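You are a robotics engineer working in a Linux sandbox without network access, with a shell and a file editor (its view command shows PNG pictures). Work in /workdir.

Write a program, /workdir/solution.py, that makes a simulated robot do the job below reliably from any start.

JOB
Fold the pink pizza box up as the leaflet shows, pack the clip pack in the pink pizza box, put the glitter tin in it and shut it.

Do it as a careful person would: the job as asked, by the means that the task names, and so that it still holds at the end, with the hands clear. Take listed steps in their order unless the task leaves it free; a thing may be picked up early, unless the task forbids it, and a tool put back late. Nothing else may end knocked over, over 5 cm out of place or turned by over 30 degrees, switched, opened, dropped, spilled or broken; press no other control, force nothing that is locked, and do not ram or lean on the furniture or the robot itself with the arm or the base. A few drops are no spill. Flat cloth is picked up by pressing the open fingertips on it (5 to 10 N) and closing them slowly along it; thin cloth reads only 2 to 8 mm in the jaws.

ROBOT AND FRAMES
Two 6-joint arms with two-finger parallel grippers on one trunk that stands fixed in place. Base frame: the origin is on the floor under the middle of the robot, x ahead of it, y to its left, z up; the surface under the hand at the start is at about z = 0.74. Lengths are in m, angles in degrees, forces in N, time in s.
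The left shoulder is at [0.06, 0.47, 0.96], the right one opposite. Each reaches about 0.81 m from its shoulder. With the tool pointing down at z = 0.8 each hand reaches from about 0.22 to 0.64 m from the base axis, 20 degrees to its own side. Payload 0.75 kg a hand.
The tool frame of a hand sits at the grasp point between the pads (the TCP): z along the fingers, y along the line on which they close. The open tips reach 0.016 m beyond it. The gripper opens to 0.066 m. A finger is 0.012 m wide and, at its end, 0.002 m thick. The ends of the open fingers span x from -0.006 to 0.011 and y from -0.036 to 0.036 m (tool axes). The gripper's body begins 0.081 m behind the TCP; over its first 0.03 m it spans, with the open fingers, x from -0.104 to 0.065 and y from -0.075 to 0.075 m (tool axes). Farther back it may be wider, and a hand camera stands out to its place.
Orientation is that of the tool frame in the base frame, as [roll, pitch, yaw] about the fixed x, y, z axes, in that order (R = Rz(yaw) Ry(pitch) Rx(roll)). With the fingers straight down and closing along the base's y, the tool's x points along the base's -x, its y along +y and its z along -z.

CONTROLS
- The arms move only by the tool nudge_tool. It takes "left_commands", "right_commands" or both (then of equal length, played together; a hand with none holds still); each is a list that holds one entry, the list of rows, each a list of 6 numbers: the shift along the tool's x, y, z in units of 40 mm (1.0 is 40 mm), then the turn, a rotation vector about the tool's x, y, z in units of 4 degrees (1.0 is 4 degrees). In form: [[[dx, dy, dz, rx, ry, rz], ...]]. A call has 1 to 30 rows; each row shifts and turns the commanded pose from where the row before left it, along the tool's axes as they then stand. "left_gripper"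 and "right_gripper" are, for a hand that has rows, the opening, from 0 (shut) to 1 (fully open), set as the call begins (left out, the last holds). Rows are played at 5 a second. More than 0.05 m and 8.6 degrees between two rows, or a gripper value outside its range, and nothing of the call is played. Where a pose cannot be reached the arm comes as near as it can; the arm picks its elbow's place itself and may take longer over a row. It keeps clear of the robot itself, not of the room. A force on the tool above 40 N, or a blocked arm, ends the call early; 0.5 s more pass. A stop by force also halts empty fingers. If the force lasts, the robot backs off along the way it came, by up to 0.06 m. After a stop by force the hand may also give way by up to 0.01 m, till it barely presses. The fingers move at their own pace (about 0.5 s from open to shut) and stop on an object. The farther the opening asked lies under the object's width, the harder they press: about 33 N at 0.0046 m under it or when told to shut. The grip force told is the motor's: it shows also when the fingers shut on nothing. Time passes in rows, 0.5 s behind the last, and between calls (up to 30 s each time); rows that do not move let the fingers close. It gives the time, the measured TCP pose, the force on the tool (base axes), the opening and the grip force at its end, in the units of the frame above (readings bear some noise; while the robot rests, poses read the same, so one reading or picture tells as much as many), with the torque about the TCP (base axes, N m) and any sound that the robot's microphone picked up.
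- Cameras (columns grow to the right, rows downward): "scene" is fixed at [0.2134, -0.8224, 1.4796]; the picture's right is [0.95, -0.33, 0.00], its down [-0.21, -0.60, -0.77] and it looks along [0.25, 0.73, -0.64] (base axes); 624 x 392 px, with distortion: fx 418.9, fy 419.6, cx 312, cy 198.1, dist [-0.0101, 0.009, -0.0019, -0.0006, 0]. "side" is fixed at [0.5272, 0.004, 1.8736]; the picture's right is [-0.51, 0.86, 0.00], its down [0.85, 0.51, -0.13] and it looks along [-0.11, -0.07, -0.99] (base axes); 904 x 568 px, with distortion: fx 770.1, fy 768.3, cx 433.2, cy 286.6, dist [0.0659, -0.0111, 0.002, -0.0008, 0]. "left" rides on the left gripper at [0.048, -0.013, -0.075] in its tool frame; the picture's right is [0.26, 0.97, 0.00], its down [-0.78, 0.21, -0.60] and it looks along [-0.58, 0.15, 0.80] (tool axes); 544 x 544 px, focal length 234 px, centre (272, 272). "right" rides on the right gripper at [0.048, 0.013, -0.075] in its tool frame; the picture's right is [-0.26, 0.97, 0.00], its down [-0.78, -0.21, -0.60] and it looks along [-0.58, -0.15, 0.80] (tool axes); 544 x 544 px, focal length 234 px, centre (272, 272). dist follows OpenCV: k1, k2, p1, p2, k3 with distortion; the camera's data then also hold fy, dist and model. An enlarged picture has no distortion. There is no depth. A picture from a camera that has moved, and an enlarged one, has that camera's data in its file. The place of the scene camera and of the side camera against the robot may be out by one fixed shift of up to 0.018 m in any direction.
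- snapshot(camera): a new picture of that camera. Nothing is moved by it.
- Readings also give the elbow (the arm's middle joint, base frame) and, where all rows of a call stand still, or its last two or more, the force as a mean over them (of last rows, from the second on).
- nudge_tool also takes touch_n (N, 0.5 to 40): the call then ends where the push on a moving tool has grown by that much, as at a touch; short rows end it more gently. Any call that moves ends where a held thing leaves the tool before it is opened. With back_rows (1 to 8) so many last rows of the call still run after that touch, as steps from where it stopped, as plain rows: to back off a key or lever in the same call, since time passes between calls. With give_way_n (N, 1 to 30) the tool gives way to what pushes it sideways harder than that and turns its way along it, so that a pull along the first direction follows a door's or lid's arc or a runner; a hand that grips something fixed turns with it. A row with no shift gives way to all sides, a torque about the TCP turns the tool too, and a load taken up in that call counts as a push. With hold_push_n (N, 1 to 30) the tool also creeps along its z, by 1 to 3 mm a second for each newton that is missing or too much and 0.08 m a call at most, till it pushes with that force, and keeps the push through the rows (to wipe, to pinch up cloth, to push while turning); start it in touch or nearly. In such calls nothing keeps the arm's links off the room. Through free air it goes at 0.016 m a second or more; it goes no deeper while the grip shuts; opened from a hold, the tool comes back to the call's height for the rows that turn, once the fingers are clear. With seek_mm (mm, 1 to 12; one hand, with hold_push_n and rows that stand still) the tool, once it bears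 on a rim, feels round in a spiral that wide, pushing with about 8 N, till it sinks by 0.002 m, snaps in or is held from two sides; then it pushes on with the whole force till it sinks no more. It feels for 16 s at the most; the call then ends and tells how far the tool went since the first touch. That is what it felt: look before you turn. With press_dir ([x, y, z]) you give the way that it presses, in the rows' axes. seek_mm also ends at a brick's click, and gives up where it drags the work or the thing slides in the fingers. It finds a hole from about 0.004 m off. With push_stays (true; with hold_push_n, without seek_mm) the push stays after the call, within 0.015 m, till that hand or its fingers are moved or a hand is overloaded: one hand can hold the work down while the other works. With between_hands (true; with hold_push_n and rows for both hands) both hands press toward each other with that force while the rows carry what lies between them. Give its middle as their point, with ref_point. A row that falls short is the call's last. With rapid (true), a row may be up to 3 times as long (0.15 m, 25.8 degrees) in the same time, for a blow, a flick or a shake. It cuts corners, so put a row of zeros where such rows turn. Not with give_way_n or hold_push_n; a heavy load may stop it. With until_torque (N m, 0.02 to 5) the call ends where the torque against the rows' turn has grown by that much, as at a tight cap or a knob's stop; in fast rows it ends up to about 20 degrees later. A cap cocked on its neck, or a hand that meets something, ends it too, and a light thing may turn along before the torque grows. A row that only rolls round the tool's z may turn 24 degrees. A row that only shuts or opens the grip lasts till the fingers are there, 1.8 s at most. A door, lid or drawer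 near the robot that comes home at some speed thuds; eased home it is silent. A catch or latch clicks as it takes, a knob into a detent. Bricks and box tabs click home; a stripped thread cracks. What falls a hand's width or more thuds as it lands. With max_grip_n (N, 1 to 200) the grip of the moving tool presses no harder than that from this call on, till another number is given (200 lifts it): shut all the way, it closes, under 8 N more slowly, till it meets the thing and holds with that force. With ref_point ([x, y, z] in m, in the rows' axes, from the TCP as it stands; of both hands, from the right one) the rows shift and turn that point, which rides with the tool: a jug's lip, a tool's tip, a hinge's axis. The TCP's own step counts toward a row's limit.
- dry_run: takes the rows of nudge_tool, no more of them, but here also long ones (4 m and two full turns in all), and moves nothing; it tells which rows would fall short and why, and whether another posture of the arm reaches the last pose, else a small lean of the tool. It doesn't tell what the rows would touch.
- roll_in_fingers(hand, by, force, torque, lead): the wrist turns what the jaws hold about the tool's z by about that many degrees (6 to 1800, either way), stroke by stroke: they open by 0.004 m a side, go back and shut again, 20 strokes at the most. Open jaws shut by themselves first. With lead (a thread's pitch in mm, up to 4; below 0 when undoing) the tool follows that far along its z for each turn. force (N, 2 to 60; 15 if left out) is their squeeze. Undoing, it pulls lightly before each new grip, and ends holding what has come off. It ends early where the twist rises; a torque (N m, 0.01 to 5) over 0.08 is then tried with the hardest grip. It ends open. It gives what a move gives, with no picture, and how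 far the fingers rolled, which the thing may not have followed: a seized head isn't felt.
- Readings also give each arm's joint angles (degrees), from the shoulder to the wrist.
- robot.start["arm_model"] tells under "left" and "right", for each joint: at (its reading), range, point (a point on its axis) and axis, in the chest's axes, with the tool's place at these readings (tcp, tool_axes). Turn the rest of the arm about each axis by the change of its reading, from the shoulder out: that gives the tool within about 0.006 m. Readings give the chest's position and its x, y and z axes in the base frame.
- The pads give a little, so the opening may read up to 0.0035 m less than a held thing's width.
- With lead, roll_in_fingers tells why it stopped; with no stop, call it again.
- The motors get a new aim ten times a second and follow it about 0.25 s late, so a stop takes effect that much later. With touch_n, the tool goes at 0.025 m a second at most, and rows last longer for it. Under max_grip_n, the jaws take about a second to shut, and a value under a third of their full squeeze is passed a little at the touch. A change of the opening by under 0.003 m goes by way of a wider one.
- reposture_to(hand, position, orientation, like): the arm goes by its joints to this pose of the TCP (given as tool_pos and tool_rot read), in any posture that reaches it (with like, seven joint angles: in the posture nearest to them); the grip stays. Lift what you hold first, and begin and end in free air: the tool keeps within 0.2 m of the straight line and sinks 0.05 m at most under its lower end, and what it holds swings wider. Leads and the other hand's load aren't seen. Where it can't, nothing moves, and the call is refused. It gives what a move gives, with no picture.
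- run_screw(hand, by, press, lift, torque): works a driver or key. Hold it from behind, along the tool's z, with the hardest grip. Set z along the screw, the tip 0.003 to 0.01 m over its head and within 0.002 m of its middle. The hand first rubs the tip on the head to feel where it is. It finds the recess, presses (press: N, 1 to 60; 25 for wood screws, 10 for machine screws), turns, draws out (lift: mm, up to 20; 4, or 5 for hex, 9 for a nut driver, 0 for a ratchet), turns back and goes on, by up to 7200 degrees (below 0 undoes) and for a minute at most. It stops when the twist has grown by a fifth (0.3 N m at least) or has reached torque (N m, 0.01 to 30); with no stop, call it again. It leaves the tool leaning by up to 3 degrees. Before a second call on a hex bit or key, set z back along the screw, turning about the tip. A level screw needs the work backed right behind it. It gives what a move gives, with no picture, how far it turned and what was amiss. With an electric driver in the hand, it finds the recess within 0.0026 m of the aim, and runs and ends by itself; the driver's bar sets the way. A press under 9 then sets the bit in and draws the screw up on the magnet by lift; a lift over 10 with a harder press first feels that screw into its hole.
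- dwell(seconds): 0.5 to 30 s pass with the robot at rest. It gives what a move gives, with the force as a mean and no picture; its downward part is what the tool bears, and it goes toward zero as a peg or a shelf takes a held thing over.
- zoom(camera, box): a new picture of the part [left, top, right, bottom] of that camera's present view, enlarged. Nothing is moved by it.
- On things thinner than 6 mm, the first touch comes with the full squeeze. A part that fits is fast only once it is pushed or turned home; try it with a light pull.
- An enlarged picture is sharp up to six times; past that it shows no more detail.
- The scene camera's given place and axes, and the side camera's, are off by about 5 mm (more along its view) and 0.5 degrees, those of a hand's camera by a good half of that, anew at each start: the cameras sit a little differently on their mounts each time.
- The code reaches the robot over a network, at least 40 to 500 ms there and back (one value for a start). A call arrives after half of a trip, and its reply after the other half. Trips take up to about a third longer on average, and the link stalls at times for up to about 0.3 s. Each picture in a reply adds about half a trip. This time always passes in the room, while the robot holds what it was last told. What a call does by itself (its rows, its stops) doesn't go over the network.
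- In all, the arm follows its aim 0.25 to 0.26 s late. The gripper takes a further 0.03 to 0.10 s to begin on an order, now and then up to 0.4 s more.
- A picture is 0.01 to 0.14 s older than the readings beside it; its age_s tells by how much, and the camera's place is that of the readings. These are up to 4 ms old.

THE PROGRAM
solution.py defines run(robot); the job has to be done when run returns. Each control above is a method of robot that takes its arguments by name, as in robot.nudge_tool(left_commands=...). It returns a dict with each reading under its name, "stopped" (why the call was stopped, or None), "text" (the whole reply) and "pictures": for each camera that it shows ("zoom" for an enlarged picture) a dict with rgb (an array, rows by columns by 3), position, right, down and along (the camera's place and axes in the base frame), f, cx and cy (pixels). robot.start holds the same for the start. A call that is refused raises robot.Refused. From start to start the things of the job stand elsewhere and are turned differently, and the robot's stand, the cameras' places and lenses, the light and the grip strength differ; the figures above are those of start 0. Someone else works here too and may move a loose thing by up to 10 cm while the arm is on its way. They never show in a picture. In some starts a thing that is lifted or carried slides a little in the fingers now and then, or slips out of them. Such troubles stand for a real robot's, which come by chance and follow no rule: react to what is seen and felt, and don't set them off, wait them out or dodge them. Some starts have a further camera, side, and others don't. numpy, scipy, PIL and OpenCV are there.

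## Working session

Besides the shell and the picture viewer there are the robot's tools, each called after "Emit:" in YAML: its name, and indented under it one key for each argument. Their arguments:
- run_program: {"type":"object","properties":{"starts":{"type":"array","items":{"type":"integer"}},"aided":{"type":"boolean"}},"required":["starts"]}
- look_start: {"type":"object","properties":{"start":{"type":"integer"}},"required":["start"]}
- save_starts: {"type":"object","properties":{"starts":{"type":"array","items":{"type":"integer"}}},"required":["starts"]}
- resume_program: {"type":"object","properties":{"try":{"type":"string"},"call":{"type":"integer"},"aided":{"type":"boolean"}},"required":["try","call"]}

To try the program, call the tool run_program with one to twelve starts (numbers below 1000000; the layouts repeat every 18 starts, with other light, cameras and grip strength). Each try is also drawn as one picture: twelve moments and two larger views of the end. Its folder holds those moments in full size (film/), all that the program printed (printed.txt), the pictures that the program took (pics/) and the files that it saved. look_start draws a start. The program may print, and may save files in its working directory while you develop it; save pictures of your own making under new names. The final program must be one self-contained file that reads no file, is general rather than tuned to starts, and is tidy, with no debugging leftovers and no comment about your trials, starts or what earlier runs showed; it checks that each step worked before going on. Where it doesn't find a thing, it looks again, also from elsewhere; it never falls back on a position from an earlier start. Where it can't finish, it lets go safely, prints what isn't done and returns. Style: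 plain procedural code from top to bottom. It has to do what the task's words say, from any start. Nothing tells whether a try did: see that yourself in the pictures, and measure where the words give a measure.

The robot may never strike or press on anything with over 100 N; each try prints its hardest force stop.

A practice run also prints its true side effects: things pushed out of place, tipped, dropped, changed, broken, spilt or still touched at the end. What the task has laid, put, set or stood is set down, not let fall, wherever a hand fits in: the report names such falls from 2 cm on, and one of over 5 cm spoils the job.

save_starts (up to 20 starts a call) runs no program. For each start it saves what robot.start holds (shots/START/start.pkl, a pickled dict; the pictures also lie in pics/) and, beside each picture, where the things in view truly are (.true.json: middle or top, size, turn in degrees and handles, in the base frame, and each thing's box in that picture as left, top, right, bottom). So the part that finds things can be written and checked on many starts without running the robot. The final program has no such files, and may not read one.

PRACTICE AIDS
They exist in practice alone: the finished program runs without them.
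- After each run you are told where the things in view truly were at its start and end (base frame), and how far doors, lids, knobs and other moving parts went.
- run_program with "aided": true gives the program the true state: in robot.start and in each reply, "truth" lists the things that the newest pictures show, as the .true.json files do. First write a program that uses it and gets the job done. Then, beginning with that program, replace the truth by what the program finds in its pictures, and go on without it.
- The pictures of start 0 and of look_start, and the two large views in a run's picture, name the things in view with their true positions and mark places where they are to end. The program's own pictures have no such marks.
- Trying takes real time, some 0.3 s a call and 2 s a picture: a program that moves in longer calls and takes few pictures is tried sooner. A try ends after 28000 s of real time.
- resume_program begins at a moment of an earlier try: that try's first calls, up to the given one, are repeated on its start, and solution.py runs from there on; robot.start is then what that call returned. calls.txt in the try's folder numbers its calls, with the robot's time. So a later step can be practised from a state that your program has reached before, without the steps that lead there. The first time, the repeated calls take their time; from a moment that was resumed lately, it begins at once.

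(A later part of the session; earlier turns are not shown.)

Emit:
run_program:
  starts: [1,2,5,6,15,17,0]
  aided: true

```text
start 1: the program ran to its end; ended at 382 s after 276 calls; force stops 2, the hardest at 43 N; side effects: gift box is still touched; picture: runs/033_start1/film.png
truly, at the start (base frame, m): pink pizza box middle [0.286, -0.103, 0.741], turned 168.0 degrees; clip pack middle [0.365, 0.237, 0.754], turned 136.0 degrees; pink pizza box inside top [0.286, -0.105, 0.743], turned 168.0 degrees; glitter tin middle [0.459, 0.32, 0.754], turned 122.0 degrees; pink pizza box left side middle [0.41, -0.129, 0.741], turned to 0.0 degrees (shut 90.0, open 0.0); pink pizza box front wall middle [0.313, 0.025, 0.741], turned to -0.0 degrees (shut 90.0, open 0.0); pink pizza box left front ear middle [0.437, 0.001, 0.741], turned to -0.0 degrees (shut 90.0, open 0.0); goods tray middle [0.406, 0.273, 0.745], turned 132.0 degrees; pink pizza box back wall middle [0.259, -0.232, 0.741], turned to -0.0 degrees (shut 90.0, open 0.0); pink pizza box wall top middle [0.319, 0.053, 0.741], turned to -0.0 degrees (shut 90.0, open 0.0); pink pizza box left back ear middle [0.383, -0.257, 0.741], turned to 0.0 degrees (shut 90.0, open 0.0); pink pizza box right side middle [0.163, -0.077, 0.741], turned to 0.0 degrees (shut 90.0, open 0.0); pink pizza box inner wall middle [0.325, 0.079, 0.741], turned to 0.0 degrees (shut 90.0, open 0.0); pink pizza box right front ear middle [0.19, 0.052, 0.741], turned to -0.0 degrees (shut 90.0, open 0.0); pink pizza box lid middle [0.234, -0.355, 0.741], turned to 0.0 degrees (shut 90.0, open 0.0); box leaflet middle [0.676, -0.104, 0.873], turned -100.0 degrees
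truly, at the end (base frame, m): pink pizza box middle [0.33, -0.102, 0.741], turned 180.0 degrees; clip pack middle [0.365, 0.237, 0.754], turned 136.0 degrees; pink pizza box inside top [0.33, -0.103, 0.743], turned 180.0 degrees; glitter tin middle [0.459, 0.32, 0.754], turned 122.0 degrees; pink pizza box back wall middle [0.329, -0.233, 0.741], turned to 0.1 degrees (shut 90.0, open 0.0); pink pizza box right side middle [0.225, -0.101, 0.766], turned to 83.9 degrees (shut 90.0, open 0.0); pink pizza box left side middle [0.434, -0.102, 0.766], turned to 84.2 degrees (shut 90.0, open 0.0); pink pizza box right back ear middle [0.219, -0.231, 0.765], turned to -13.2 degrees (shut 90.0, open 0.0); pink pizza box left back ear middle [0.437, -0.233, 0.765], turned to -7.5 degrees (shut 90.0, open 0.0); pink pizza box inner wall middle [0.33, 0.013, 0.797], turned to 70.5 degrees (shut 90.0, open 0.0); pink pizza box wall top middle [0.33, 0.034, 0.784], turned to 33.0 degrees (shut 90.0, open 0.0); pink pizza box right front ear middle [0.255, 0.003, 0.769], turned to 88.0 degrees (shut 90.0, open 0.0); pink pizza box front wall middle [0.33, 0.02, 0.761], turned to 53.2 degrees (shut 90.0, open 0.0); pink pizza box left front ear middle [0.405, 0.004, 0.769], turned to 84.0 degrees (shut 90.0, open 0.0); pink pizza box lid middle [0.329, -0.359, 0.742], turned to -0.1 degrees (shut 90.0, open 0.0); pink pizza box right lid wing middle [0.212, -0.362, 0.742], turned to 0.0 degrees (shut 90.0, open 0.0)
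truly, parts that move: pink pizza box left side turns from 90 (shut) to 0 (open) degrees: 0 at the start, 0 to 146.5 on the way, 84.2 at the end; pink pizza box front wall turns from 90 (shut) to 0 (open) degrees: -0 at the start, -0.9 to 93 on the way, 53.2 at the end; pink pizza box left front ear turns from 90 (shut) to 0 (open) degrees: -0 at the start, -24.1 to 164.2 on the way, 84 at the end; pink pizza box back wall turns from 90 (shut) to 0 (open) degrees: -0 at the start, -0.4 to 0.4 on the way, 0.1 at the end; pink pizza box wall top turns from 90 (shut) to 0 (open) degrees: -0 at the start, -0.6 to 64.3 on the way, 33 at the end; pink pizza box left back ear turns from 90 (shut) to 0 (open) degrees: 0 at the start, -24.4 to 0.1 on the way, -7.5 at the end; pink pizza box right side turns from 90 (shut) to 0 (open) degrees: 0 at the start, 0 to 148.2 on the way, 83.9 at the end; pink pizza box inner wall turns from 90 (shut) to 0 (open) degrees: 0 at the start, 0 to 120.8 on the way, 70.5 at the end

start 2: the program ran to its end; ended at 613 s after 422 calls; force stops 1, the hardest at 40 N; side effects: none; picture: runs/033_start2/film.png
truly, at the start (base frame, m): pink pizza box middle [0.368, -0.097, 0.741], turned 177.0 degrees; clip pack middle [0.38, 0.23, 0.754], turned -146.0 degrees; pink pizza box inside top [0.368, -0.099, 0.743], turned 177.0 degrees; glitter tin middle [0.318, 0.338, 0.754], turned -160.0 degrees; pink pizza box right side middle [0.242, -0.091, 0.741], turned to 0.0 degrees (shut 90.0, open 0.0); pink pizza box back wall middle [0.362, -0.228, 0.741], turned to -0.0 degrees (shut 90.0, open 0.0); goods tray middle [0.353, 0.278, 0.745], turned -150.0 degrees; pink pizza box right back ear middle [0.236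, -0.222, 0.741], turned to 0.0 degrees (shut 90.0, open 0.0); pink pizza box front wall middle [0.374, 0.034, 0.741], turned to -0.0 degrees (shut 90.0, open 0.0); pink pizza box left side middle [0.494, -0.103, 0.741], turned to 0.0 degrees (shut 90.0, open 0.0); pink pizza box inner wall middle [0.377, 0.089, 0.741], turned to 0.0 degrees (shut 90.0, open 0.0); pink pizza box right front ear middle [0.248, 0.041, 0.741], turned to -0.0 degrees (shut 90.0, open 0.0); pink pizza box wall top middle [0.375, 0.062, 0.741], turned to -0.0 degrees (shut 90.0, open 0.0); pink pizza box left back ear middle [0.488, -0.234, 0.741], turned to 0.0 degrees (shut 90.0, open 0.0); pink pizza box left front ear middle [0.5, 0.029, 0.741], turned to -0.0 degrees (shut 90.0, open 0.0); pink pizza box lid middle [0.356, -0.354, 0.741], turned to 0.0 degrees (shut 90.0, open 0.0)
truly, at the end (base frame, m): pink pizza box middle [0.388, -0.091, 0.741], turned 180.0 degrees; clip pack middle [0.346, -0.074, 0.753], turned -1.0 degrees; pink pizza box inside top [0.388, -0.093, 0.743], turned 180.0 degrees; glitter tin middle [0.431, -0.058, 0.753], turned -86.0 degrees; pink pizza box front wall middle [0.389, 0.016, 0.766], turned to 89.5 degrees (shut 90.0, open 0.0); pink pizza box inner wall middle [0.389, 0.008, 0.768], turned to 98.2 degrees (shut 90.0, open 0.0); pink pizza box wall top middle [0.389, 0.012, 0.791], turned to 80.9 degrees (shut 90.0, open 0.0); pink pizza box left front ear middle [0.461, 0.012, 0.766], turned to 89.6 degrees (shut 90.0, open 0.0); pink pizza box right front ear middle [0.317, 0.013, 0.766], turned to 89.6 degrees (shut 90.0, open 0.0); pink pizza box lid flap middle [0.386, -0.419, 0.871], turned to 79.3 degrees (shut 90.0, open 0.0); pink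 pizza box left side middle [0.49, -0.092, 0.766], turned to 90.4 degrees (shut 90.0, open 0.0); pink pizza box right side middle [0.287, -0.09, 0.766], turned to 90.6 degrees (shut 90.0, open 0.0); pink pizza box lid middle [0.386, -0.334, 0.807], turned to 1.0 degrees (shut 90.0, open 0.0); pink pizza box right lid wing middle [0.286, -0.327, 0.826], turned to 81.4 degrees (shut 90.0, open 0.0); pink pizza box left lid wing middle [0.485, -0.329, 0.826], turned to 84.8 degrees (shut 90.0, open 0.0); pink pizza box right back ear middle [0.314, -0.194, 0.766], turned to 89.6 degrees (shut 90.0, open 0.0)
truly, parts that move: pink pizza box right side turns from 90 (shut) to 0 (open) degrees: 0 at the start, 0 to 144.9 on the way, 90.6 at the end; pink pizza box back wall turns from 90 (shut) to 0 (open) degrees: -0 at the start, -0.2 to 90.6 on the way, 25.1 at the end; pink pizza box right back ear turns from 90 (shut) to 0 (open) degrees: 0 at the start, -17.3 to 172 on the way, 89.6 at the end; pink pizza box front wall turns from 90 (shut) to 0 (open) degrees: -0 at the start, -0.6 to 92 on the way, 89.5 at the end; pink pizza box left side turns from 90 (shut) to 0 (open) degrees: 0 at the start, 0 to 146.6 on the way, 90.4 at the end; pink pizza box inner wall turns from 90 (shut) to 0 (open) degrees: 0 at the start, 0 to 110.8 on the way, 98.2 at the end; pink pizza box right front ear turns from 90 (shut) to 0 (open) degrees: -0 at the start, -17.1 to 171.9 on the way, 89.6 at the end; pink pizza box wall top turns from 90 (shut) to 0 (open) degrees: -0 at the start, -0.5 to 96.2 on the way, 80.9 at the end

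start 5: the program ran to its end; ended at 367 s after 245 calls; force stops 7, the hardest at 50 N; side effects: gift box is still touched; picture: runs/033_start5/film.png
truly, at the start (base frame, m): pink pizza box middle [0.357, -0.105, 0.741], turned -175.0 degrees; clip pack middle [0.447, 0.214, 0.754], turned 115.0 degrees; pink pizza box inside top [0.357, -0.106, 0.743], turned -175.0 degrees; glitter tin middle [0.564, 0.258, 0.754], turned 101.0 degrees; pink pizza box right side middle [0.231, -0.116, 0.741], turned to 0.0 degrees (shut 90.0, open 0.0); pink pizza box inner wall middle [0.339, 0.081, 0.741], turned to 0.0 degrees (shut 90.0, open 0.0); pink pizza box right front ear middle [0.219, 0.016, 0.741], turned to -0.0 degrees (shut 90.0, open 0.0); pink pizza box wall top middle [0.342, 0.054, 0.741], turned to -0.0 degrees (shut 90.0, open 0.0); pink pizza box front wall middle [0.345, 0.026, 0.741], turned to -0.0 degrees (shut 90.0, open 0.0); pink pizza box right back ear middle [0.244, -0.246, 0.741], turned to 0.0 degrees (shut 90.0, open 0.0); pink pizza box back wall middle [0.369, -0.235, 0.741], turned to -0.0 degrees (shut 90.0, open 0.0); pink pizza box left front ear middle [0.47, 0.039, 0.741], turned to -0.0 degrees (shut 90.0, open 0.0); pink pizza box left side middle [0.482, -0.093, 0.741], turned to 0.0 degrees (shut 90.0, open 0.0); goods tray middle [0.499, 0.234, 0.745], turned 111.0 degrees; pink pizza box left back ear middle [0.494, -0.223, 0.741], turned to 0.0 degrees (shut 90.0, open 0.0); pink pizza box right lid wing middle [0.265, -0.375, 0.741], turned to 0.0 degrees (shut 90.0, open 0.0)
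truly, at the end (base frame, m): pink pizza box middle [0.341, -0.114, 0.741], turned 179.0 degrees; clip pack middle [0.447, 0.214, 0.754], turned 115.0 degrees; pink pizza box inside top [0.341, -0.116, 0.743], turned 179.0 degrees; glitter tin middle [0.564, 0.258, 0.754], turned 101.0 degrees; pink pizza box back wall middle [0.339, -0.245, 0.741], turned to 0.1 degrees (shut 90.0, open 0.0); pink pizza box right side middle [0.237, -0.112, 0.766], turned to 83.1 degrees (shut 90.0, open 0.0); pink pizza box left side middle [0.446, -0.116, 0.766], turned to 83.3 degrees (shut 90.0, open 0.0); pink pizza box right back ear middle [0.23, -0.242, 0.765], turned to -8.7 degrees (shut 90.0, open 0.0); pink pizza box left back ear middle [0.446, -0.247, 0.765], turned to -6.8 degrees (shut 90.0, open 0.0); pink pizza box inner wall middle [0.344, 0.0, 0.797], turned to 69.7 degrees (shut 90.0, open 0.0); pink pizza box wall top middle [0.344, 0.022, 0.784], turned to 35.0 degrees (shut 90.0, open 0.0); pink pizza box right front ear middle [0.268, -0.009, 0.769], turned to 89.8 degrees (shut 90.0, open 0.0); pink pizza box front wall middle [0.344, 0.007, 0.761], turned to 52.8 degrees (shut 90.0, open 0.0); pink pizza box left front ear middle [0.419, -0.012, 0.769], turned to 88.5 degrees (shut 90.0, open 0.0); pink pizza box lid middle [0.336, -0.371, 0.741], turned to -0.1 degrees (shut 90.0, open 0.0); pink pizza box right lid wing middle [0.22, -0.372, 0.742], turned to 0.0 degrees (shut 90.0, open 0.0)
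truly, parts that move: pink pizza box right side turns from 90 (shut) to 0 (open) degrees: 0 at the start, 0 to 147.4 on the way, 83.1 at the end; pink pizza box inner wall turns from 90 (shut) to 0 (open) degrees: 0 at the start, 0 to 122.6 on the way, 69.7 at the end; pink pizza box right front ear turns from 90 (shut) to 0 (open) degrees: -0 at the start, -27.9 to 172 on the way, 89.8 at the end; pink pizza box wall top turns from 90 (shut) to 0 (open) degrees: -0 at the start, -0.4 to 67.1 on the way, 35 at the end; pink pizza box front wall turns from 90 (shut) to 0 (open) degrees: -0 at the start, -0.1 to 92.4 on the way, 52.8 at the end; pink pizza box right back ear turns from 90 (shut) to 0 (open) degrees: 0 at the start, -28.1 to 0.2 on the way, -8.7 at the end; pink pizza box back wall turns from 90 (shut) to 0 (open) degrees: -0 at the start, -0.3 to 0.2 on the way, 0.1 at the end; pink pizza box left front ear turns from 90 (shut) to 0 (open) degrees: -0 at the start, -23.1 to 170.8 on the way, 88.5 at the end

start 6: the program ran to its end; ended at 381 s after 267 calls; force stops 5, the hardest at 48 N; side effects: gift box roll is still touched; picture: runs/033_start6/film.png
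truly, at the start (base frame, m): pink pizza box middle [0.311, -0.076, 0.741], turned -157.0 degrees; clip pack middle [0.344, 0.34, 0.754], turned 58.0 degrees; pink pizza box inside top [0.311, -0.077, 0.743], turned -157.0 degrees; glitter tin middle [0.445, 0.266, 0.754], turned 44.0 degrees; goods tray middle [0.388, 0.308, 0.745], turned 54.0 degrees; pink pizza box front wall middle [0.259, 0.045, 0.741], turned to -0.0 degrees (shut 90.0, open 0.0); pink pizza box wall top middle [0.248, 0.071, 0.741], turned to -0.0 degrees (shut 90.0, open 0.0); pink pizza box inner wall middle [0.237, 0.096, 0.741], turned to 0.0 degrees (shut 90.0, open 0.0); pink pizza box left front ear middle [0.374, 0.096, 0.741], turned to -0.0 degrees (shut 90.0, open 0.0); pink pizza box left side middle [0.427, -0.026, 0.741], turned to 0.0 degrees (shut 90.0, open 0.0); pink pizza box right side middle [0.195, -0.125, 0.741], turned to 0.0 degrees (shut 90.0, open 0.0); pink pizza box back wall middle [0.363, -0.196, 0.741], turned to -0.0 degrees (shut 90.0, open 0.0); pink pizza box left back ear middle [0.478, -0.146, 0.741], turned to 0.0 degrees (shut 90.0, open 0.0); pink pizza box right back ear middle [0.247, -0.245, 0.741], turned to 0.0 degrees (shut 90.0, open 0.0)
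truly, at the end (base frame, m): pink pizza box middle [0.322, -0.098, 0.742], turned 178.0 degrees; clip pack middle [0.344, 0.34, 0.754], turned 58.0 degrees; pink pizza box inside top [0.322, -0.1, 0.743], turned 178.0 degrees; glitter tin middle [0.445, 0.266, 0.754], turned 44.0 degrees; pink pizza box front wall middle [0.325, 0.021, 0.763], turned to 58.7 degrees (shut 90.0, open 0.0); pink pizza box inner wall middle [0.325, 0.012, 0.8], turned to 71.5 degrees (shut 90.0, open 0.0); pink pizza box wall top middle [0.325, 0.034, 0.787], turned to 24.7 degrees (shut 90.0, open 0.0); pink pizza box right front ear middle [0.249, 0.008, 0.769], turned to 88.4 degrees (shut 90.0, open 0.0); pink pizza box left front ear middle [0.399, 0.005, 0.768], turned to 86.3 degrees (shut 90.0, open 0.0); pink pizza box back wall middle [0.318, -0.23, 0.741], turned to 0.0 degrees (shut 90.0, open 0.0); pink pizza box left side middle [0.425, -0.101, 0.766], turned to 85.6 degrees (shut 90.0, open 0.0); pink pizza box right side middle [0.217, -0.096, 0.766], turned to 83.2 degrees (shut 90.0, open 0.0); pink pizza box left back ear middle [0.424, -0.232, 0.766], turned to -5.9 degrees (shut 90.0, open 0.0); pink pizza box right back ear middle [0.209, -0.226, 0.765], turned to -9.7 degrees (shut 90.0, open 0.0); pink pizza box lid middle [0.315, -0.356, 0.741], turned to -0.0 degrees (shut 90.0, open 0.0); pink pizza box left lid wing middle [0.431, -0.362, 0.742], turned to 0.2 degrees (shut 90.0, open 0.0)
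truly, parts that move: pink pizza box front wall turns from 90 (shut) to 0 (open) degrees: -0 at the start, -1.1 to 93.2 on the way, 58.7 at the end; pink pizza box wall top turns from 90 (shut) to 0 (open) degrees: -0 at the start, -3.7 to 50.5 on the way, 24.7 at the end; pink pizza box inner wall turns from 90 (shut) to 0 (open) degrees: 0 at the start, -3.4 to 123.7 on the way, 71.5 at the end; pink pizza box left front ear turns from 90 (shut) to 0 (open) degrees: -0 at the start, -25.1 to 168.5 on the way, 86.3 at the end; pink pizza box left side turns from 90 (shut) to 0 (open) degrees: 0 at the start, 0 to 147 on the way, 85.6 at the end; pink pizza box right side turns from 90 (shut) to 0 (open) degrees: 0 at the start, 0 to 147.8 on the way, 83.2 at the end; pink pizza box back wall turns from 90 (shut) to 0 (open) degrees: -0 at the start, -0.2 to 5 on the way, 0 at the end; pink pizza box left back ear turns from 90 (shut) to 0 (open) degrees: 0 at the start, -25.4 to 0.1 on the way, -5.9 at the end

start 15: the program ran to its end; ended at 666 s after 393 calls; force stops 0; side effects: none; picture: runs/033_start15/film.png
truly, at the start (base frame, m): pink pizza box middle [0.416, -0.098, 0.741], turned 167.0 degrees; clip pack middle [0.368, 0.289, 0.754], turned 97.0 degrees; pink pizza box inside top [0.416, -0.1, 0.743], turned 167.0 degrees; glitter tin middle [0.492, 0.296, 0.754], turned 83.0 degrees; pink pizza box right side middle [0.293, -0.07, 0.741], turned to 0.0 degrees (shut 90.0, open 0.0); pink pizza box right front ear middle [0.323, 0.059, 0.741], turned to -0.0 degrees (shut 90.0, open 0.0); pink pizza box front wall middle [0.446, 0.029, 0.741], turned to -0.0 degrees (shut 90.0, open 0.0); pink pizza box wall top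 middle [0.452, 0.057, 0.741], turned to -0.0 degrees (shut 90.0, open 0.0); pink pizza box inner wall middle [0.458, 0.083, 0.741], turned to 0.0 degrees (shut 90.0, open 0.0); goods tray middle [0.423, 0.292, 0.745], turned 93.0 degrees; pink pizza box right back ear middle [0.264, -0.198, 0.741], turned to 0.0 degrees (shut 90.0, open 0.0); pink pizza box back wall middle [0.387, -0.226, 0.741], turned to -0.0 degrees (shut 90.0, open 0.0); pink pizza box left side middle [0.539, -0.127, 0.741], turned to 0.0 degrees (shut 90.0, open 0.0); pink pizza box left front ear middle [0.569, 0.002, 0.741], turned to -0.0 degrees (shut 90.0, open 0.0); pink pizza box left back ear middle [0.51, -0.254, 0.741], turned to 0.0 degrees (shut 90.0, open 0.0); pink pizza box right lid wing middle [0.245, -0.326, 0.741], turned to 0.0 degrees (shut 90.0, open 0.0)
truly, at the end (base frame, m): pink pizza box middle [0.388, -0.095, 0.741], turned 180.0 degrees; clip pack middle [0.344, -0.081, 0.753], turned 180.0 degrees; pink pizza box inside top [0.388, -0.096, 0.743], turned 180.0 degrees; glitter tin middle [0.428, -0.058, 0.753], turned 158.0 degrees; pink pizza box front wall middle [0.389, 0.012, 0.766], turned to 89.5 degrees (shut 90.0, open 0.0); pink pizza box inner wall middle [0.389, 0.005, 0.767], turned to 97.5 degrees (shut 90.0, open 0.0); pink pizza box wall top middle [0.389, 0.009, 0.791], turned to 81.6 degrees (shut 90.0, open 0.0); pink pizza box right front ear middle [0.316, 0.009, 0.767], turned to 89.6 degrees (shut 90.0, open 0.0); pink pizza box left front ear middle [0.461, 0.008, 0.767], turned to 89.6 degrees (shut 90.0, open 0.0); pink pizza box lid flap middle [0.387, -0.428, 0.859], turned to 82.2 degrees (shut 90.0, open 0.0); pink pizza box right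 side middle [0.286, -0.094, 0.766], turned to 88.9 degrees (shut 90.0, open 0.0); pink pizza box left side middle [0.49, -0.095, 0.766], turned to 88.9 degrees (shut 90.0, open 0.0); pink pizza box lid middle [0.387, -0.34, 0.8], turned to -1.9 degrees (shut 90.0, open 0.0); pink pizza box right lid wing middle [0.288, -0.335, 0.82], turned to 85.2 degrees (shut 90.0, open 0.0); pink pizza box left lid wing middle [0.487, -0.336, 0.82], turned to 81.3 degrees (shut 90.0, open 0.0); pink pizza box right back ear middle [0.313, -0.198, 0.766], turned to 89.5 degrees (shut 90.0, open 0.0)
truly, parts that move: pink pizza box right side turns from 90 (shut) to 0 (open) degrees: 0 at the start, 0 to 147.9 on the way, 88.9 at the end; pink pizza box right front ear turns from 90 (shut) to 0 (open) degrees: -0 at the start, -31 to 172 on the way, 89.6 at the end; pink pizza box front wall turns from 90 (shut) to 0 (open) degrees: -0 at the start, -0.3 to 91.2 on the way, 89.5 at the end; pink pizza box wall top turns from 90 (shut) to 0 (open) degrees: -0 at the start, -0.7 to 97.2 on the way, 81.6 at the end; pink pizza box inner wall turns from 90 (shut) to 0 (open) degrees: 0 at the start, 0 to 108.5 on the way, 97.5 at the end; pink pizza box right back ear turns from 90 (shut) to 0 (open) degrees: 0 at the start, -31 to 171.1 on the way, 89.5 at the end; pink pizza box back wall turns from 90 (shut) to 0 (open) degrees: -0 at the start, -0.4 to 90.5 on the way, 24.3 at the end; pink pizza box left side turns from 90 (shut) to 0 (open) degrees: 0 at the start, 0 to 146.7 on the way, 88.9 at the end

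start 17: the program ran to its end; ended at 613 s after 463 calls; force stops 3, the hardest at 43 N; side effects: none; picture: runs/033_start17/film.png
truly, at the start (base frame, m): pink pizza box middle [0.391, -0.077, 0.741], turned 179.0 degrees; clip pack middle [0.44, 0.299, 0.754], turned -63.0 degrees; pink pizza box inside top [0.391, -0.079, 0.743], turned 179.0 degrees; glitter tin middle [0.325, 0.251, 0.754], turned -77.0 degrees; pink pizza box right side middle [0.265, -0.076, 0.741], turned to 0.0 degrees (shut 90.0, open 0.0); pink pizza box front wall middle [0.392, 0.054, 0.741], turned to -0.0 degrees (shut 90.0, open 0.0); pink pizza box right front ear middle [0.266, 0.056, 0.741], turned to -0.0 degrees (shut 90.0, open 0.0); pink pizza box back wall middle [0.39, -0.208, 0.741], turned to -0.0 degrees (shut 90.0, open 0.0); pink pizza box wall top middle [0.392, 0.082, 0.741], turned to -0.0 degrees (shut 90.0, open 0.0); pink pizza box right back ear middle [0.264, -0.207, 0.741], turned to 0.0 degrees (shut 90.0, open 0.0); pink pizza box left side middle [0.517, -0.078, 0.741], turned to 0.0 degrees (shut 90.0, open 0.0); pink pizza box inner wall middle [0.392, 0.109, 0.741], turned to 0.0 degrees (shut 90.0, open 0.0); goods tray middle [0.39, 0.278, 0.745], turned -67.0 degrees; pink pizza box left front ear middle [0.518, 0.054, 0.741], turned to -0.0 degrees (shut 90.0, open 0.0); pink pizza box left back ear middle [0.516, -0.209, 0.741], turned to 0.0 degrees (shut 90.0, open 0.0); pink pizza box lid middle [0.389, -0.334, 0.741], turned to 0.0 degrees (shut 90.0, open 0.0)
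truly, at the end (base frame, m): pink pizza box middle [0.385, -0.093, 0.741], turned 179.0 degrees; clip pack middle [0.341, -0.076, 0.753], turned -1.0 degrees; pink pizza box inside top [0.385, -0.094, 0.743], turned 179.0 degrees; glitter tin middle [0.426, -0.06, 0.753], turned -3.0 degrees; pink pizza box front wall middle [0.387, 0.014, 0.766], turned to 89.5 degrees (shut 90.0, open 0.0); pink pizza box inner wall middle [0.387, 0.007, 0.767], turned to 96.3 degrees (shut 90.0, open 0.0); pink pizza box wall top middle [0.387, 0.011, 0.791], turned to 82.8 degrees (shut 90.0, open 0.0); pink pizza box left front ear middle [0.459, 0.01, 0.767], turned to 89.6 degrees (shut 90.0, open 0.0); pink pizza box right front ear middle [0.314, 0.012, 0.766], turned to 89.6 degrees (shut 90.0, open 0.0); pink pizza box lid flap middle [0.382, -0.429, 0.855], turned to 79.9 degrees (shut 90.0, open 0.0); pink pizza box left side middle [0.487, -0.094, 0.766], turned to 89.0 degrees (shut 90.0, open 0.0); pink pizza box right side middle [0.284, -0.091, 0.766], turned to 89.2 degrees (shut 90.0, open 0.0); pink pizza box lid middle [0.383, -0.339, 0.798], turned to -1.9 degrees (shut 90.0, open 0.0); pink pizza box right lid wing middle [0.287, -0.334, 0.817], turned to 94.6 degrees (shut 90.0, open 0.0); pink pizza box left lid wing middle [0.478, -0.336, 0.817], turned to 95.5 degrees (shut 90.0, open 0.0); pink pizza box right back ear middle [0.31, -0.196, 0.766], turned to 88.5 degrees (shut 90.0, open 0.0)
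truly, parts that move: pink pizza box right side turns from 90 (shut) to 0 (open) degrees: 0 at the start, 0 to 154.9 on the way, 89.2 at the end; pink pizza box front wall turns from 90 (shut) to 0 (open) degrees: -0 at the start, -0.1 to 90.8 on the way, 89.5 at the end; pink pizza box right front ear turns from 90 (shut) to 0 (open) degrees: -0 at the start, -49.3 to 172 on the way, 89.6 at the end; pink pizza box back wall turns from 90 (shut) to 0 (open) degrees: -0 at the start, -0.3 to 90.6 on the way, 23.3 at the end; pink pizza box wall top turns from 90 (shut) to 0 (open) degrees: -0 at the start, -0.5 to 98.4 on the way, 82.8 at the end; pink pizza box right back ear turns from 90 (shut) to 0 (open) degrees: 0 at the start, -49.7 to 171.7 on the way, 88.5 at the end; pink pizza box left side turns from 90 (shut) to 0 (open) degrees: 0 at the start, 0 to 145.8 on the way, 89 at the end; pink pizza box inner wall turns from 90 (shut) to 0 (open) degrees: 0 at the start, 0 to 110 on the way, 96.3 at the end

start 0: the program ran to its end; ended at 99 s after 55 calls; force stops 0; side effects: gift box inner is still touched; gift box right side is still touched; picture: runs/033_start0/film.png
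truly, at the start (base frame, m): pink pizza box middle [0.438, -0.091, 0.741], turned -156.0 degrees; clip pack middle [0.485, 0.324, 0.754], turned -71.0 degrees; pink pizza box inside top [0.439, -0.092, 0.743], turned -156.0 degrees; glitter tin middle [0.364, 0.292, 0.754], turned -85.0 degrees; pink pizza box right side middle [0.323, -0.142, 0.741], turned to 0.0 degrees (shut 90.0, open 0.0); goods tray middle [0.431, 0.31, 0.745], turned -75.0 degrees; pink pizza box right front ear middle [0.269, -0.021, 0.741], turned to -0.0 degrees (shut 90.0, open 0.0); pink pizza box inner wall middle [0.362, 0.079, 0.741], turned to 0.0 degrees (shut 90.0, open 0.0); pink pizza box front wall middle [0.384, 0.029, 0.741], turned to -0.0 degrees (shut 90.0, open 0.0); pink pizza box wall top middle [0.373, 0.054, 0.741], turned to -0.0 degrees (shut 90.0, open 0.0); pink pizza box right back ear middle [0.376, -0.262, 0.741], turned to 0.0 degrees (shut 90.0, open 0.0); pink pizza box back wall middle [0.492, -0.211, 0.741], turned to -0.0 degrees (shut 90.0, open 0.0); pink pizza box left front ear middle [0.499, 0.082, 0.741], turned to -0.0 degrees (shut 90.0, open 0.0); pink pizza box left side middle [0.553, -0.039, 0.741], turned to 0.0 degrees (shut 90.0, open 0.0); pink pizza box left back ear middle [0.606, -0.159, 0.741], turned to 0.0 degrees (shut 90.0, open 0.0); pink pizza box right lid wing middle [0.438, -0.376, 0.741], turned to 0.0 degrees (shut 90.0, open 0.0)
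truly, at the end (base frame, m): pink pizza box middle [0.445, -0.088, 0.741], turned -154.0 degrees; clip pack middle [0.485, 0.324, 0.754], turned -71.0 degrees; pink pizza box inside top [0.446, -0.09, 0.743], turned -154.0 degrees; glitter tin middle [0.364, 0.292, 0.754], turned -85.0 degrees; pink pizza box inner wall middle [0.365, 0.08, 0.741], turned to 0.4 degrees (shut 90.0, open 0.0); pink pizza box wall top middle [0.377, 0.055, 0.741], turned to -0.4 degrees (shut 90.0, open 0.0); pink pizza box right side middle [0.369, -0.125, 0.759], turned to 134.3 degrees (shut 90.0, open 0.0); pink pizza box right back ear middle [0.425, -0.243, 0.759], turned to -0.2 degrees (shut 90.0, open 0.0); pink pizza box front wall middle [0.389, 0.03, 0.742], turned to -0.0 degrees (shut 90.0, open 0.0); pink pizza box right front ear middle [0.312, -0.005, 0.759], turned to -0.1 degrees (shut 90.0, open 0.0); pink pizza box back wall middle [0.502, -0.207, 0.741], turned to 0.1 degrees (shut 90.0, open 0.0); pink pizza box left front ear middle [0.502, 0.086, 0.742], turned to 0.0 degrees (shut 90.0, open 0.0); pink pizza box right lid wing middle [0.453, -0.374, 0.742], turned to 0.0 degrees (shut 90.0, open 0.0); pink pizza box lid middle [0.556, -0.32, 0.742], turned to -0.1 degrees (shut 90.0, open 0.0); pink pizza box left side middle [0.559, -0.034, 0.742], turned to 0.1 degrees (shut 90.0, open 0.0); pink pizza box left back ear middle [0.615, -0.152, 0.742], turned to 0.2 degrees (shut 90.0, open 0.0)
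truly, parts that move: pink pizza box right side turns from 90 (shut) to 0 (open) degrees: 0 at the start, 0 to 134.3 on the way, 134.3 at the end; pink pizza box right front ear turns from 90 (shut) to 0 (open) degrees: -0 at the start, -0.1 to -0 on the way, -0.1 at the end; pink pizza box inner wall turns from 90 (shut) to 0 (open) degrees: 0 at the start, 0 to 0.4 on the way, 0.4 at the end; pink pizza box front wall turns from 90 (shut) to 0 (open) degrees: -0 at the start, -0.1 to -0 on the way, -0 at the end; pink pizza box wall top turns from 90 (shut) to 0 (open) degrees: -0 at the start, -0.4 to -0 on the way, -0.4 at the end; pink pizza box right back ear turns from 90 (shut) to 0 (open) degrees: 0 at the start, -0.2 to 0.1 on the way, -0.2 at the end; pink pizza box back wall turns from 90 (shut) to 0 (open) degrees: -0 at the start, -0 to 0.2 on the way, 0.1 at the end; pink pizza box left front ear turns from 90 (shut) to 0 (open) degrees: -0 at the start, -0 to -0 on the way, 0 at the end
```

```bash
cd /workdir; for s in 2 15 17; do echo == $s; grep -A60 "CP wings" runs/033_start$s/log.txt | cut -c1-160; done; echo; tail -12 runs/033_start0/log.txt | cut -c1-250
```

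```text
== 2
CP wings 378
tipped  t540 l 1,117,26 e-1,2,-5 F3,-3,-2 w8.5 lid=-1.8 B386,-87,-2 z46 tilt25 
under   t543 r -2,-315,58 e-2,-1,-0 F2,-1,-3 w0.0  B385,-87,-2 z47 tilt25 
set     t547 l 4,101,27 e1,1,-3 F-2,3,11 w8.5 back=13 lid=11 B388,-103,-2 z3 tilt1 
upright t553 r 3,-105,75 e3,-5,0 F-0,-6,-0 w0.0 back=91 fbe=91 lid=17 nbe=91 B387,-102,-2 
seen    t558 r 6,-286,247 e0,-1,-3 F1,-0,-3 w0.0 fbe=88 lid=1.2 nbe=90 B387,-102,-2 
CP back_up 394
take    t574 l -13,322,11 e-1,1,-3 F0,-0,3 w48.4 back=25 inner=98 B388,-91,-1 
put     t582 l -43,16,11 e-1,1,4 F-1,1,10 w48.4  B389,-92,-1 
take    t594 l -77,429,14 e-1,1,-0 F0,0,2 w50.9  B389,-92,-1 
put     t602 l 42,34,13 e-0,-1,6 F-3,5,9 w50.9  B389,-92,-1 
CP goods 415
[-36.4 -36.4  59.8 129.  131.1 131.6 131.7  88.5  53.9  57.6  63.3  73.   84.4 102.4  93.   55.7  22.5  11.   -0.4] [1. 1. 1. 1. 1. 1. 1. 1. 1. 1. 1. 1. 1. 1. 1
[-36.4 -36.4  59.8 107.7 108.1 108.7 108.8  88.5  53.9  57.6  63.3  73.   84.4 102.4  92.1  55.   21.9  10.3  -1.1] [1. 1. 1. 1. 1. 1. 1. 1. 1. 1. 1. 1. 1. 1. 1
   ~^^
  File "solution.py", line 1072, in shut
    overview('left',0,30); look('right'); backstop('left'); shut_lid('right','left'); look('left','right'); say('seen'); WORLD['robot'].dwell(seconds=3); look('
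                                                            ~~~~~~~~^^^^^^^^^^^^^^^^
  File "solution.py", line 944, in shut_lid
    poses, forces = lid_path(hand, (BOX['angles']['back'], BOX['angles']['lid']), None)
                    ~~~~~~~~^^^^^^^^^^^^^^^^^^^^^^^^^^^^^^^^^^^^^^^^^^^^^^^^^^^^^^^^^^^
  File "solution.py", line 919, in lid_path
    return easiest(hand, choices, 12), [np.zeros(3)] + [way(0, state[4], -state[5]) for state in states]
           ~~~~~~~^^^^^^^^^^^^^^^^^^^
  File "solution.py", line 754, in easiest
    raise GiveUp('the %s hand cannot reach the box' % hand)
<run_path>.GiveUp: the right hand cannot reach the box

== 15
CP wings 349
tipped  t583 l 5,117,26 e-1,2,-4 F3,-3,-2 w8.3 lid=-1.7 B388,-85,-1 z47 tilt26 
under   t588 r -1,-315,57 e-1,-1,-2 F2,0,-2 w0.0  B388,-85,-1 z47 tilt26 
set     t591 l 8,102,28 e1,2,-2 F-2,3,13 w8.3 back=12 lid=10 B391,-99,0 z2 tilt1 
upright t598 r 3,-105,74 e3,-6,-1 F-1,-6,-0 w0.0 back=90 fbe=90 top=82 B391,-99,0 
seen    t603 r -6,-288,249 e-1,-1,-1 F0,1,-2 w0.0 fbe=86 lid=-1.7 B391,-99,0 
CP back_up 365
take    t622 l -21,381,13 e1,-0,-1 F1,-0,2 w48.4 back=24 B387,-93,0 
put     t630 l -44,11,12 e-2,-4,5 F0,-0,14 w48.4  B388,-95,0 
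take    t644 l 102,389,13 e-0,-0,-1 F0,0,3 w51.2  B388,-95,0 
put     t651 l 42,34,12 e-0,-1,5 F-3,5,10 w51.2  B388,-95,0 
CP goods 386
[-45.8 -45.8  53.7 125.8 131.2 131.7 131.8  88.5  53.9  57.6  63.3  73.   84.4 102.4  93.   55.7  22.5  11.   -0.4] [1. 1. 1. 1. 1. 1. 1. 1. 1. 1. 1. 1. 1. 1. 1
[-45.8 -45.8  53.7 107.9 108.3 108.7 108.8  88.5  53.9  57.6  63.3  73.   84.4 102.4  92.1  55.   21.9  10.3  -1.1] [1. 1. 1. 1. 1. 1. 1. 1. 1. 1. 1. 1. 1. 1. 1
   ~^^
  File "solution.py", line 1072, in shut
    overview('left',0,30); look('right'); backstop('left'); shut_lid('right','left'); look('left','right'); say('seen'); WORLD['robot'].dwell(seconds=3); look('
                                                            ~~~~~~~~^^^^^^^^^^^^^^^^
  File "solution.py", line 944, in shut_lid
    poses, forces = lid_path(hand, (BOX['angles']['back'], BOX['angles']['lid']), None)
                    ~~~~~~~~^^^^^^^^^^^^^^^^^^^^^^^^^^^^^^^^^^^^^^^^^^^^^^^^^^^^^^^^^^^
  File "solution.py", line 919, in lid_path
    return easiest(hand, choices, 12), [np.zeros(3)] + [way(0, state[4], -state[5]) for state in states]
           ~~~~~~~^^^^^^^^^^^^^^^^^^^
  File "solution.py", line 754, in easiest
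    raise GiveUp('the %s hand cannot reach the box' % hand)
<run_path>.GiveUp: the right hand cannot reach the box

== 17
CP wings 419
tipped  t546 l -1,118,26 e-2,1,-3 F2,-3,-1 w8.5 lid=-1.7 top=83 B380,-89,-3 z47 tilt26 
under   t549 r -1,-315,57 e-1,-1,-2 F2,-1,-2 w0.0  B380,-89,-3 z47 tilt26 
set     t552 l 2,104,27 e2,1,-3 F-1,3,12 w8.5 back=12 lid=11 B383,-102,-3 z3 tilt1 
upright t559 r 3,-104,74 e3,-5,-0 F-2,-6,0 w0.0 back=91 fbe=90 lid=14 nbe=90 B383,-102,-3 
seen    t563 r 5,-287,248 e-1,-0,-2 F0,0,-1 w0.0 lid=-1.7 nbe=88 B383,-102,-3 
CP back_up 435
take    t578 l 47,392,12 e-2,1,-2 F0,-0,2 w48.3 back=23 inner=96 B385,-91,-1 
put     t585 l -43,13,12 e-1,-2,5 F-2,3,10 w48.3 fbe=84 B386,-93,-1 
take    t597 l -66,342,13 e-0,1,-1 F-1,0,3 w51.1  B385,-93,-1 
put     t603 l 41,33,12 e-1,-2,5 F-5,4,9 w51.1  B385,-93,-1 
CP goods 456
[-45.8 -45.8  53.7 125.6 126.4 127.4 127.6  88.5  53.9  57.6  63.3  73.   84.4 102.4  93.   55.7  22.5  11.   -0.4] [1. 1. 1. 1. 1. 1. 1. 1. 1. 1. 1. 1. 1. 1. 1
[-45.8 -45.8  53.7 102.9 103.7 104.6 104.8  88.5  53.9  57.6  63.3  73.   84.4 102.4  92.1  55.   21.9  10.3  -1.1] [1. 1. 1. 1. 1. 1. 1. 1. 1. 1. 1. 1. 1. 1. 1
   ~^^
  File "solution.py", line 1072, in shut
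    overview('left',0,30); look('right'); backstop('left'); shut_lid('right','left'); look('left','right'); say('seen'); WORLD['robot'].dwell(seconds=3); look('
                                                            ~~~~~~~~^^^^^^^^^^^^^^^^
  File "solution.py", line 944, in shut_lid
    poses, forces = lid_path(hand, (BOX['angles']['back'], BOX['angles']['lid']), None)
                    ~~~~~~~~^^^^^^^^^^^^^^^^^^^^^^^^^^^^^^^^^^^^^^^^^^^^^^^^^^^^^^^^^^^
  File "solution.py", line 919, in lid_path
    return easiest(hand, choices, 12), [np.zeros(3)] + [way(0, state[4], -state[5]) for state in states]
           ~~~~~~~^^^^^^^^^^^^^^^^^^^
  File "solution.py", line 754, in easiest
    raise GiveUp('the %s hand cannot reach the box' % hand)
<run_path>.GiveUp: the right hand cannot reach the box


    ease_off(hand, inner, out, R)
    ~~~~~~~~^^^^^^^^^^^^^^^^^^^^^
  File "solution.py", line 624, in ease_off
    move(hand, [jaws(inner, out, R, roll, width)], push=[0, 0, -8], max_grip_n=6)
    ~~~~^^^^^^^^^^^^^^^^^^^^^^^^^^^^^^^^^^^^^^^^^^^^^^^^^^^^^^^^^^^^^^^^^^^^^^^^^
  File "solution.py", line 276, in move
    return play({hand: line(hand, poses, step, twist)}, None if grip is None else {hand: grip}, rest,
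                       ~~~~^^^^^^^^^^^^^^^^^^^^^^^^^^
  File "solution.py", line 213, in line
    raise GiveUp('the %s hand cannot reach the box' % hand)
<run_path>.GiveUp: the right hand cannot reach the box
```

```bash
cd /workdir && for s in 1 2 5 6 15 17 0; do echo == $s; grep -A1 "^first" runs/033_start$s/log.txt | grep -v "^--" | paste - - | sed 's/ B[0-9,-]*//g' | cut -c1-150; done
```

```text
== 1
first (16, 7, 0.002) F15 z-0.2 G0 t55 r 110,-60,14 e-6,-0,-6 F5,1,25 w44.5 far=2.1 	SEEN    t58  
first (12, None, 0.009) F12 z-0.2 G9 t67 r 120,-60,15 e3,-0,-4 F10,6,22 w47.8 far=39 	SEEN    t70 far=15 
first (10, 10, 0.003) F19 z0.3 G9 t172 r -115,-64,17 e-0,-4,-3 F-12,-5,23 w54.3 near=42 	SEEN    t176 near=16 
== 2
first (12, None, 0.009) F21 z0.0 G10 t57 r 121,-61,16 e4,-1,-3 F9,6,21 w48.1 far=37 	SEEN    t61 far=14 
first (10, 10, 0.003) F18 z0.8 G9 t141 r -114,-63,17 e1,-3,-3 F-11,-4,26 w54.6 near=42 	SEEN    t145 near=16 
first (16, 4, 0) F18 z1.2 G10 t382 r 106,-270,16 e-2,0,-2 F7,-0,19 w46.1 fw=45 	SEEN    t386 fw=19 
first (20, 10, 0.0035) F16 z0.7 G12 t422 r -3,-369,14 e-3,0,-3 F-2,-11,24 w42.7 flap=40 	SEEN    t427 flap=16 
first (12, 7, 0) F18 z1.3 G0 t470 r -106,-272,13 e1,-2,-4 F-7,-1,16 w39.8  	SEEN    t475  
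first (16, 7, 0.002) F16 z1.4 G0 t483 r -108,-271,14 e-0,-1,-4 F-8,-1,17 w39.3  	SEEN    t488 top=80 
first (12, None, 0.009) F15 z1.5 G10 t497 r -114,-271,13 e-4,-1,-3 F-6,-2,21 w37.8 nw=37 	SEEN    t502 nw=15 
== 5
first (10, 10, 0.003) F20 z-0.3 G9 t60 r 114,-59,17 e-2,1,-3 F10,3,33 w55.5 far=43 	SEEN    t64 far=17 
first (16, 4, 0) F20 z0.6 G10 t135 r -118,-63,16 e-2,-3,-3 F-9,-5,24 w53.0 near=41 	SEEN    t139 near=16 
== 6
first (16, 4, 0) F23 z3.7 G10 t56 r 118,-62,20 e2,-2,0 F6,1,29 w52.2 far=41 	SEEN    t60 far=16 
first (20, 10, 0.0035) F24 z3.1 G8 t140 r -116,-61,18 e-1,-1,-1 F-12,-5,25 w48.1 near=36 	SEEN    t144 near=15 
== 15
first (20, 10, 0.0035) F27 z3.2 G0 t66 r 112,-61,17 e-3,-1,-2 F7,-1,22 w42.0 far=9.5 	SEEN    t70  
first (12, 7, 0) F25 z3.6 G11 t162 r -115,-61,20 e1,-1,1 F-9,-4,26 w55.1 near=42 	SEEN    t166 near=17 
first (16, 7, 0.002) F21 z3.5 G0 t426 r 105,-268,16 e-3,2,-2 F4,0,25 w38.7 fw=16 	SEEN    t432  
first (12, None, 0.009) F21 z3.0 G10 t478 r 0,-374,16 e0,-3,-1 F1,-3,20 w38.3 flap=36 	SEEN    t484 flap=15 
first (10, 10, 0.003) F19 z3.4 G9 t534 r -105,-270,17 e3,-0,0 F-11,-1,26 w47.5 nw=44 	SEEN    t538 nw=18 
== 17
first (12, 7, 0) F20 z1.7 G10 t52 r 115,-59,19 e-1,1,-0 F6,1,33 w56.1 far=44 	SEEN    t57 far=18 
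first (16, 7, 0.002) F20 z1.8 G11 t118 r -117,-62,18 e-2,-2,-2 F-10,-4,25 w51.1 near=40 	SEEN    t122 near=17 
first (12, None, 0.009) F19 z2.5 G0 t340 r 105,-269,12 e-4,1,-5 F-2,-0,23 w30.4 fw=7.9 	SEEN    t344  
first (10, 10, 0.003) F20 z1.7 G8 t403 r -1,-367,17 e-1,2,-1 F-2,-8,26 w47.3 flap=45 	SEEN    t406 flap=18 
first (16, 4, 0) F17 z1.9 G0 t445 r -107,-271,15 e0,-1,-2 F-6,-0,22 w41.3  	SEEN    t450  
first (20, 10, 0.0035) F18 z1.5 G0 t457 r -104,-271,14 e4,-1,-3 F-9,-1,19 w40.2  	SEEN    t462  
first (12, 7, 0) F17 z1.9 G0 t469 r -106,-271,15 e2,-1,-3 F-7,-1,21 w41.0  	SEEN    t474  
first (16, 7, 0.002) F19 z1.7 G0 t480 r -104,-271,13 e3,-1,-4 F-6,0,16 w36.7  	SEEN    t484  
first (12, None, 0.009) F20 z2.1 G8 t492 r -113,-272,15 e-3,-2,-2 F-6,-2,24 w39.8 nw=39 	SEEN    t497 near=89 nw=16 
== 0
first (12, None, 0.009) F31 z4.1 G10 t70 r -119,-60,20 e-2,0,1 F-9,-2,24 w47.8 near=38 	SEEN    t74 near=15 
```

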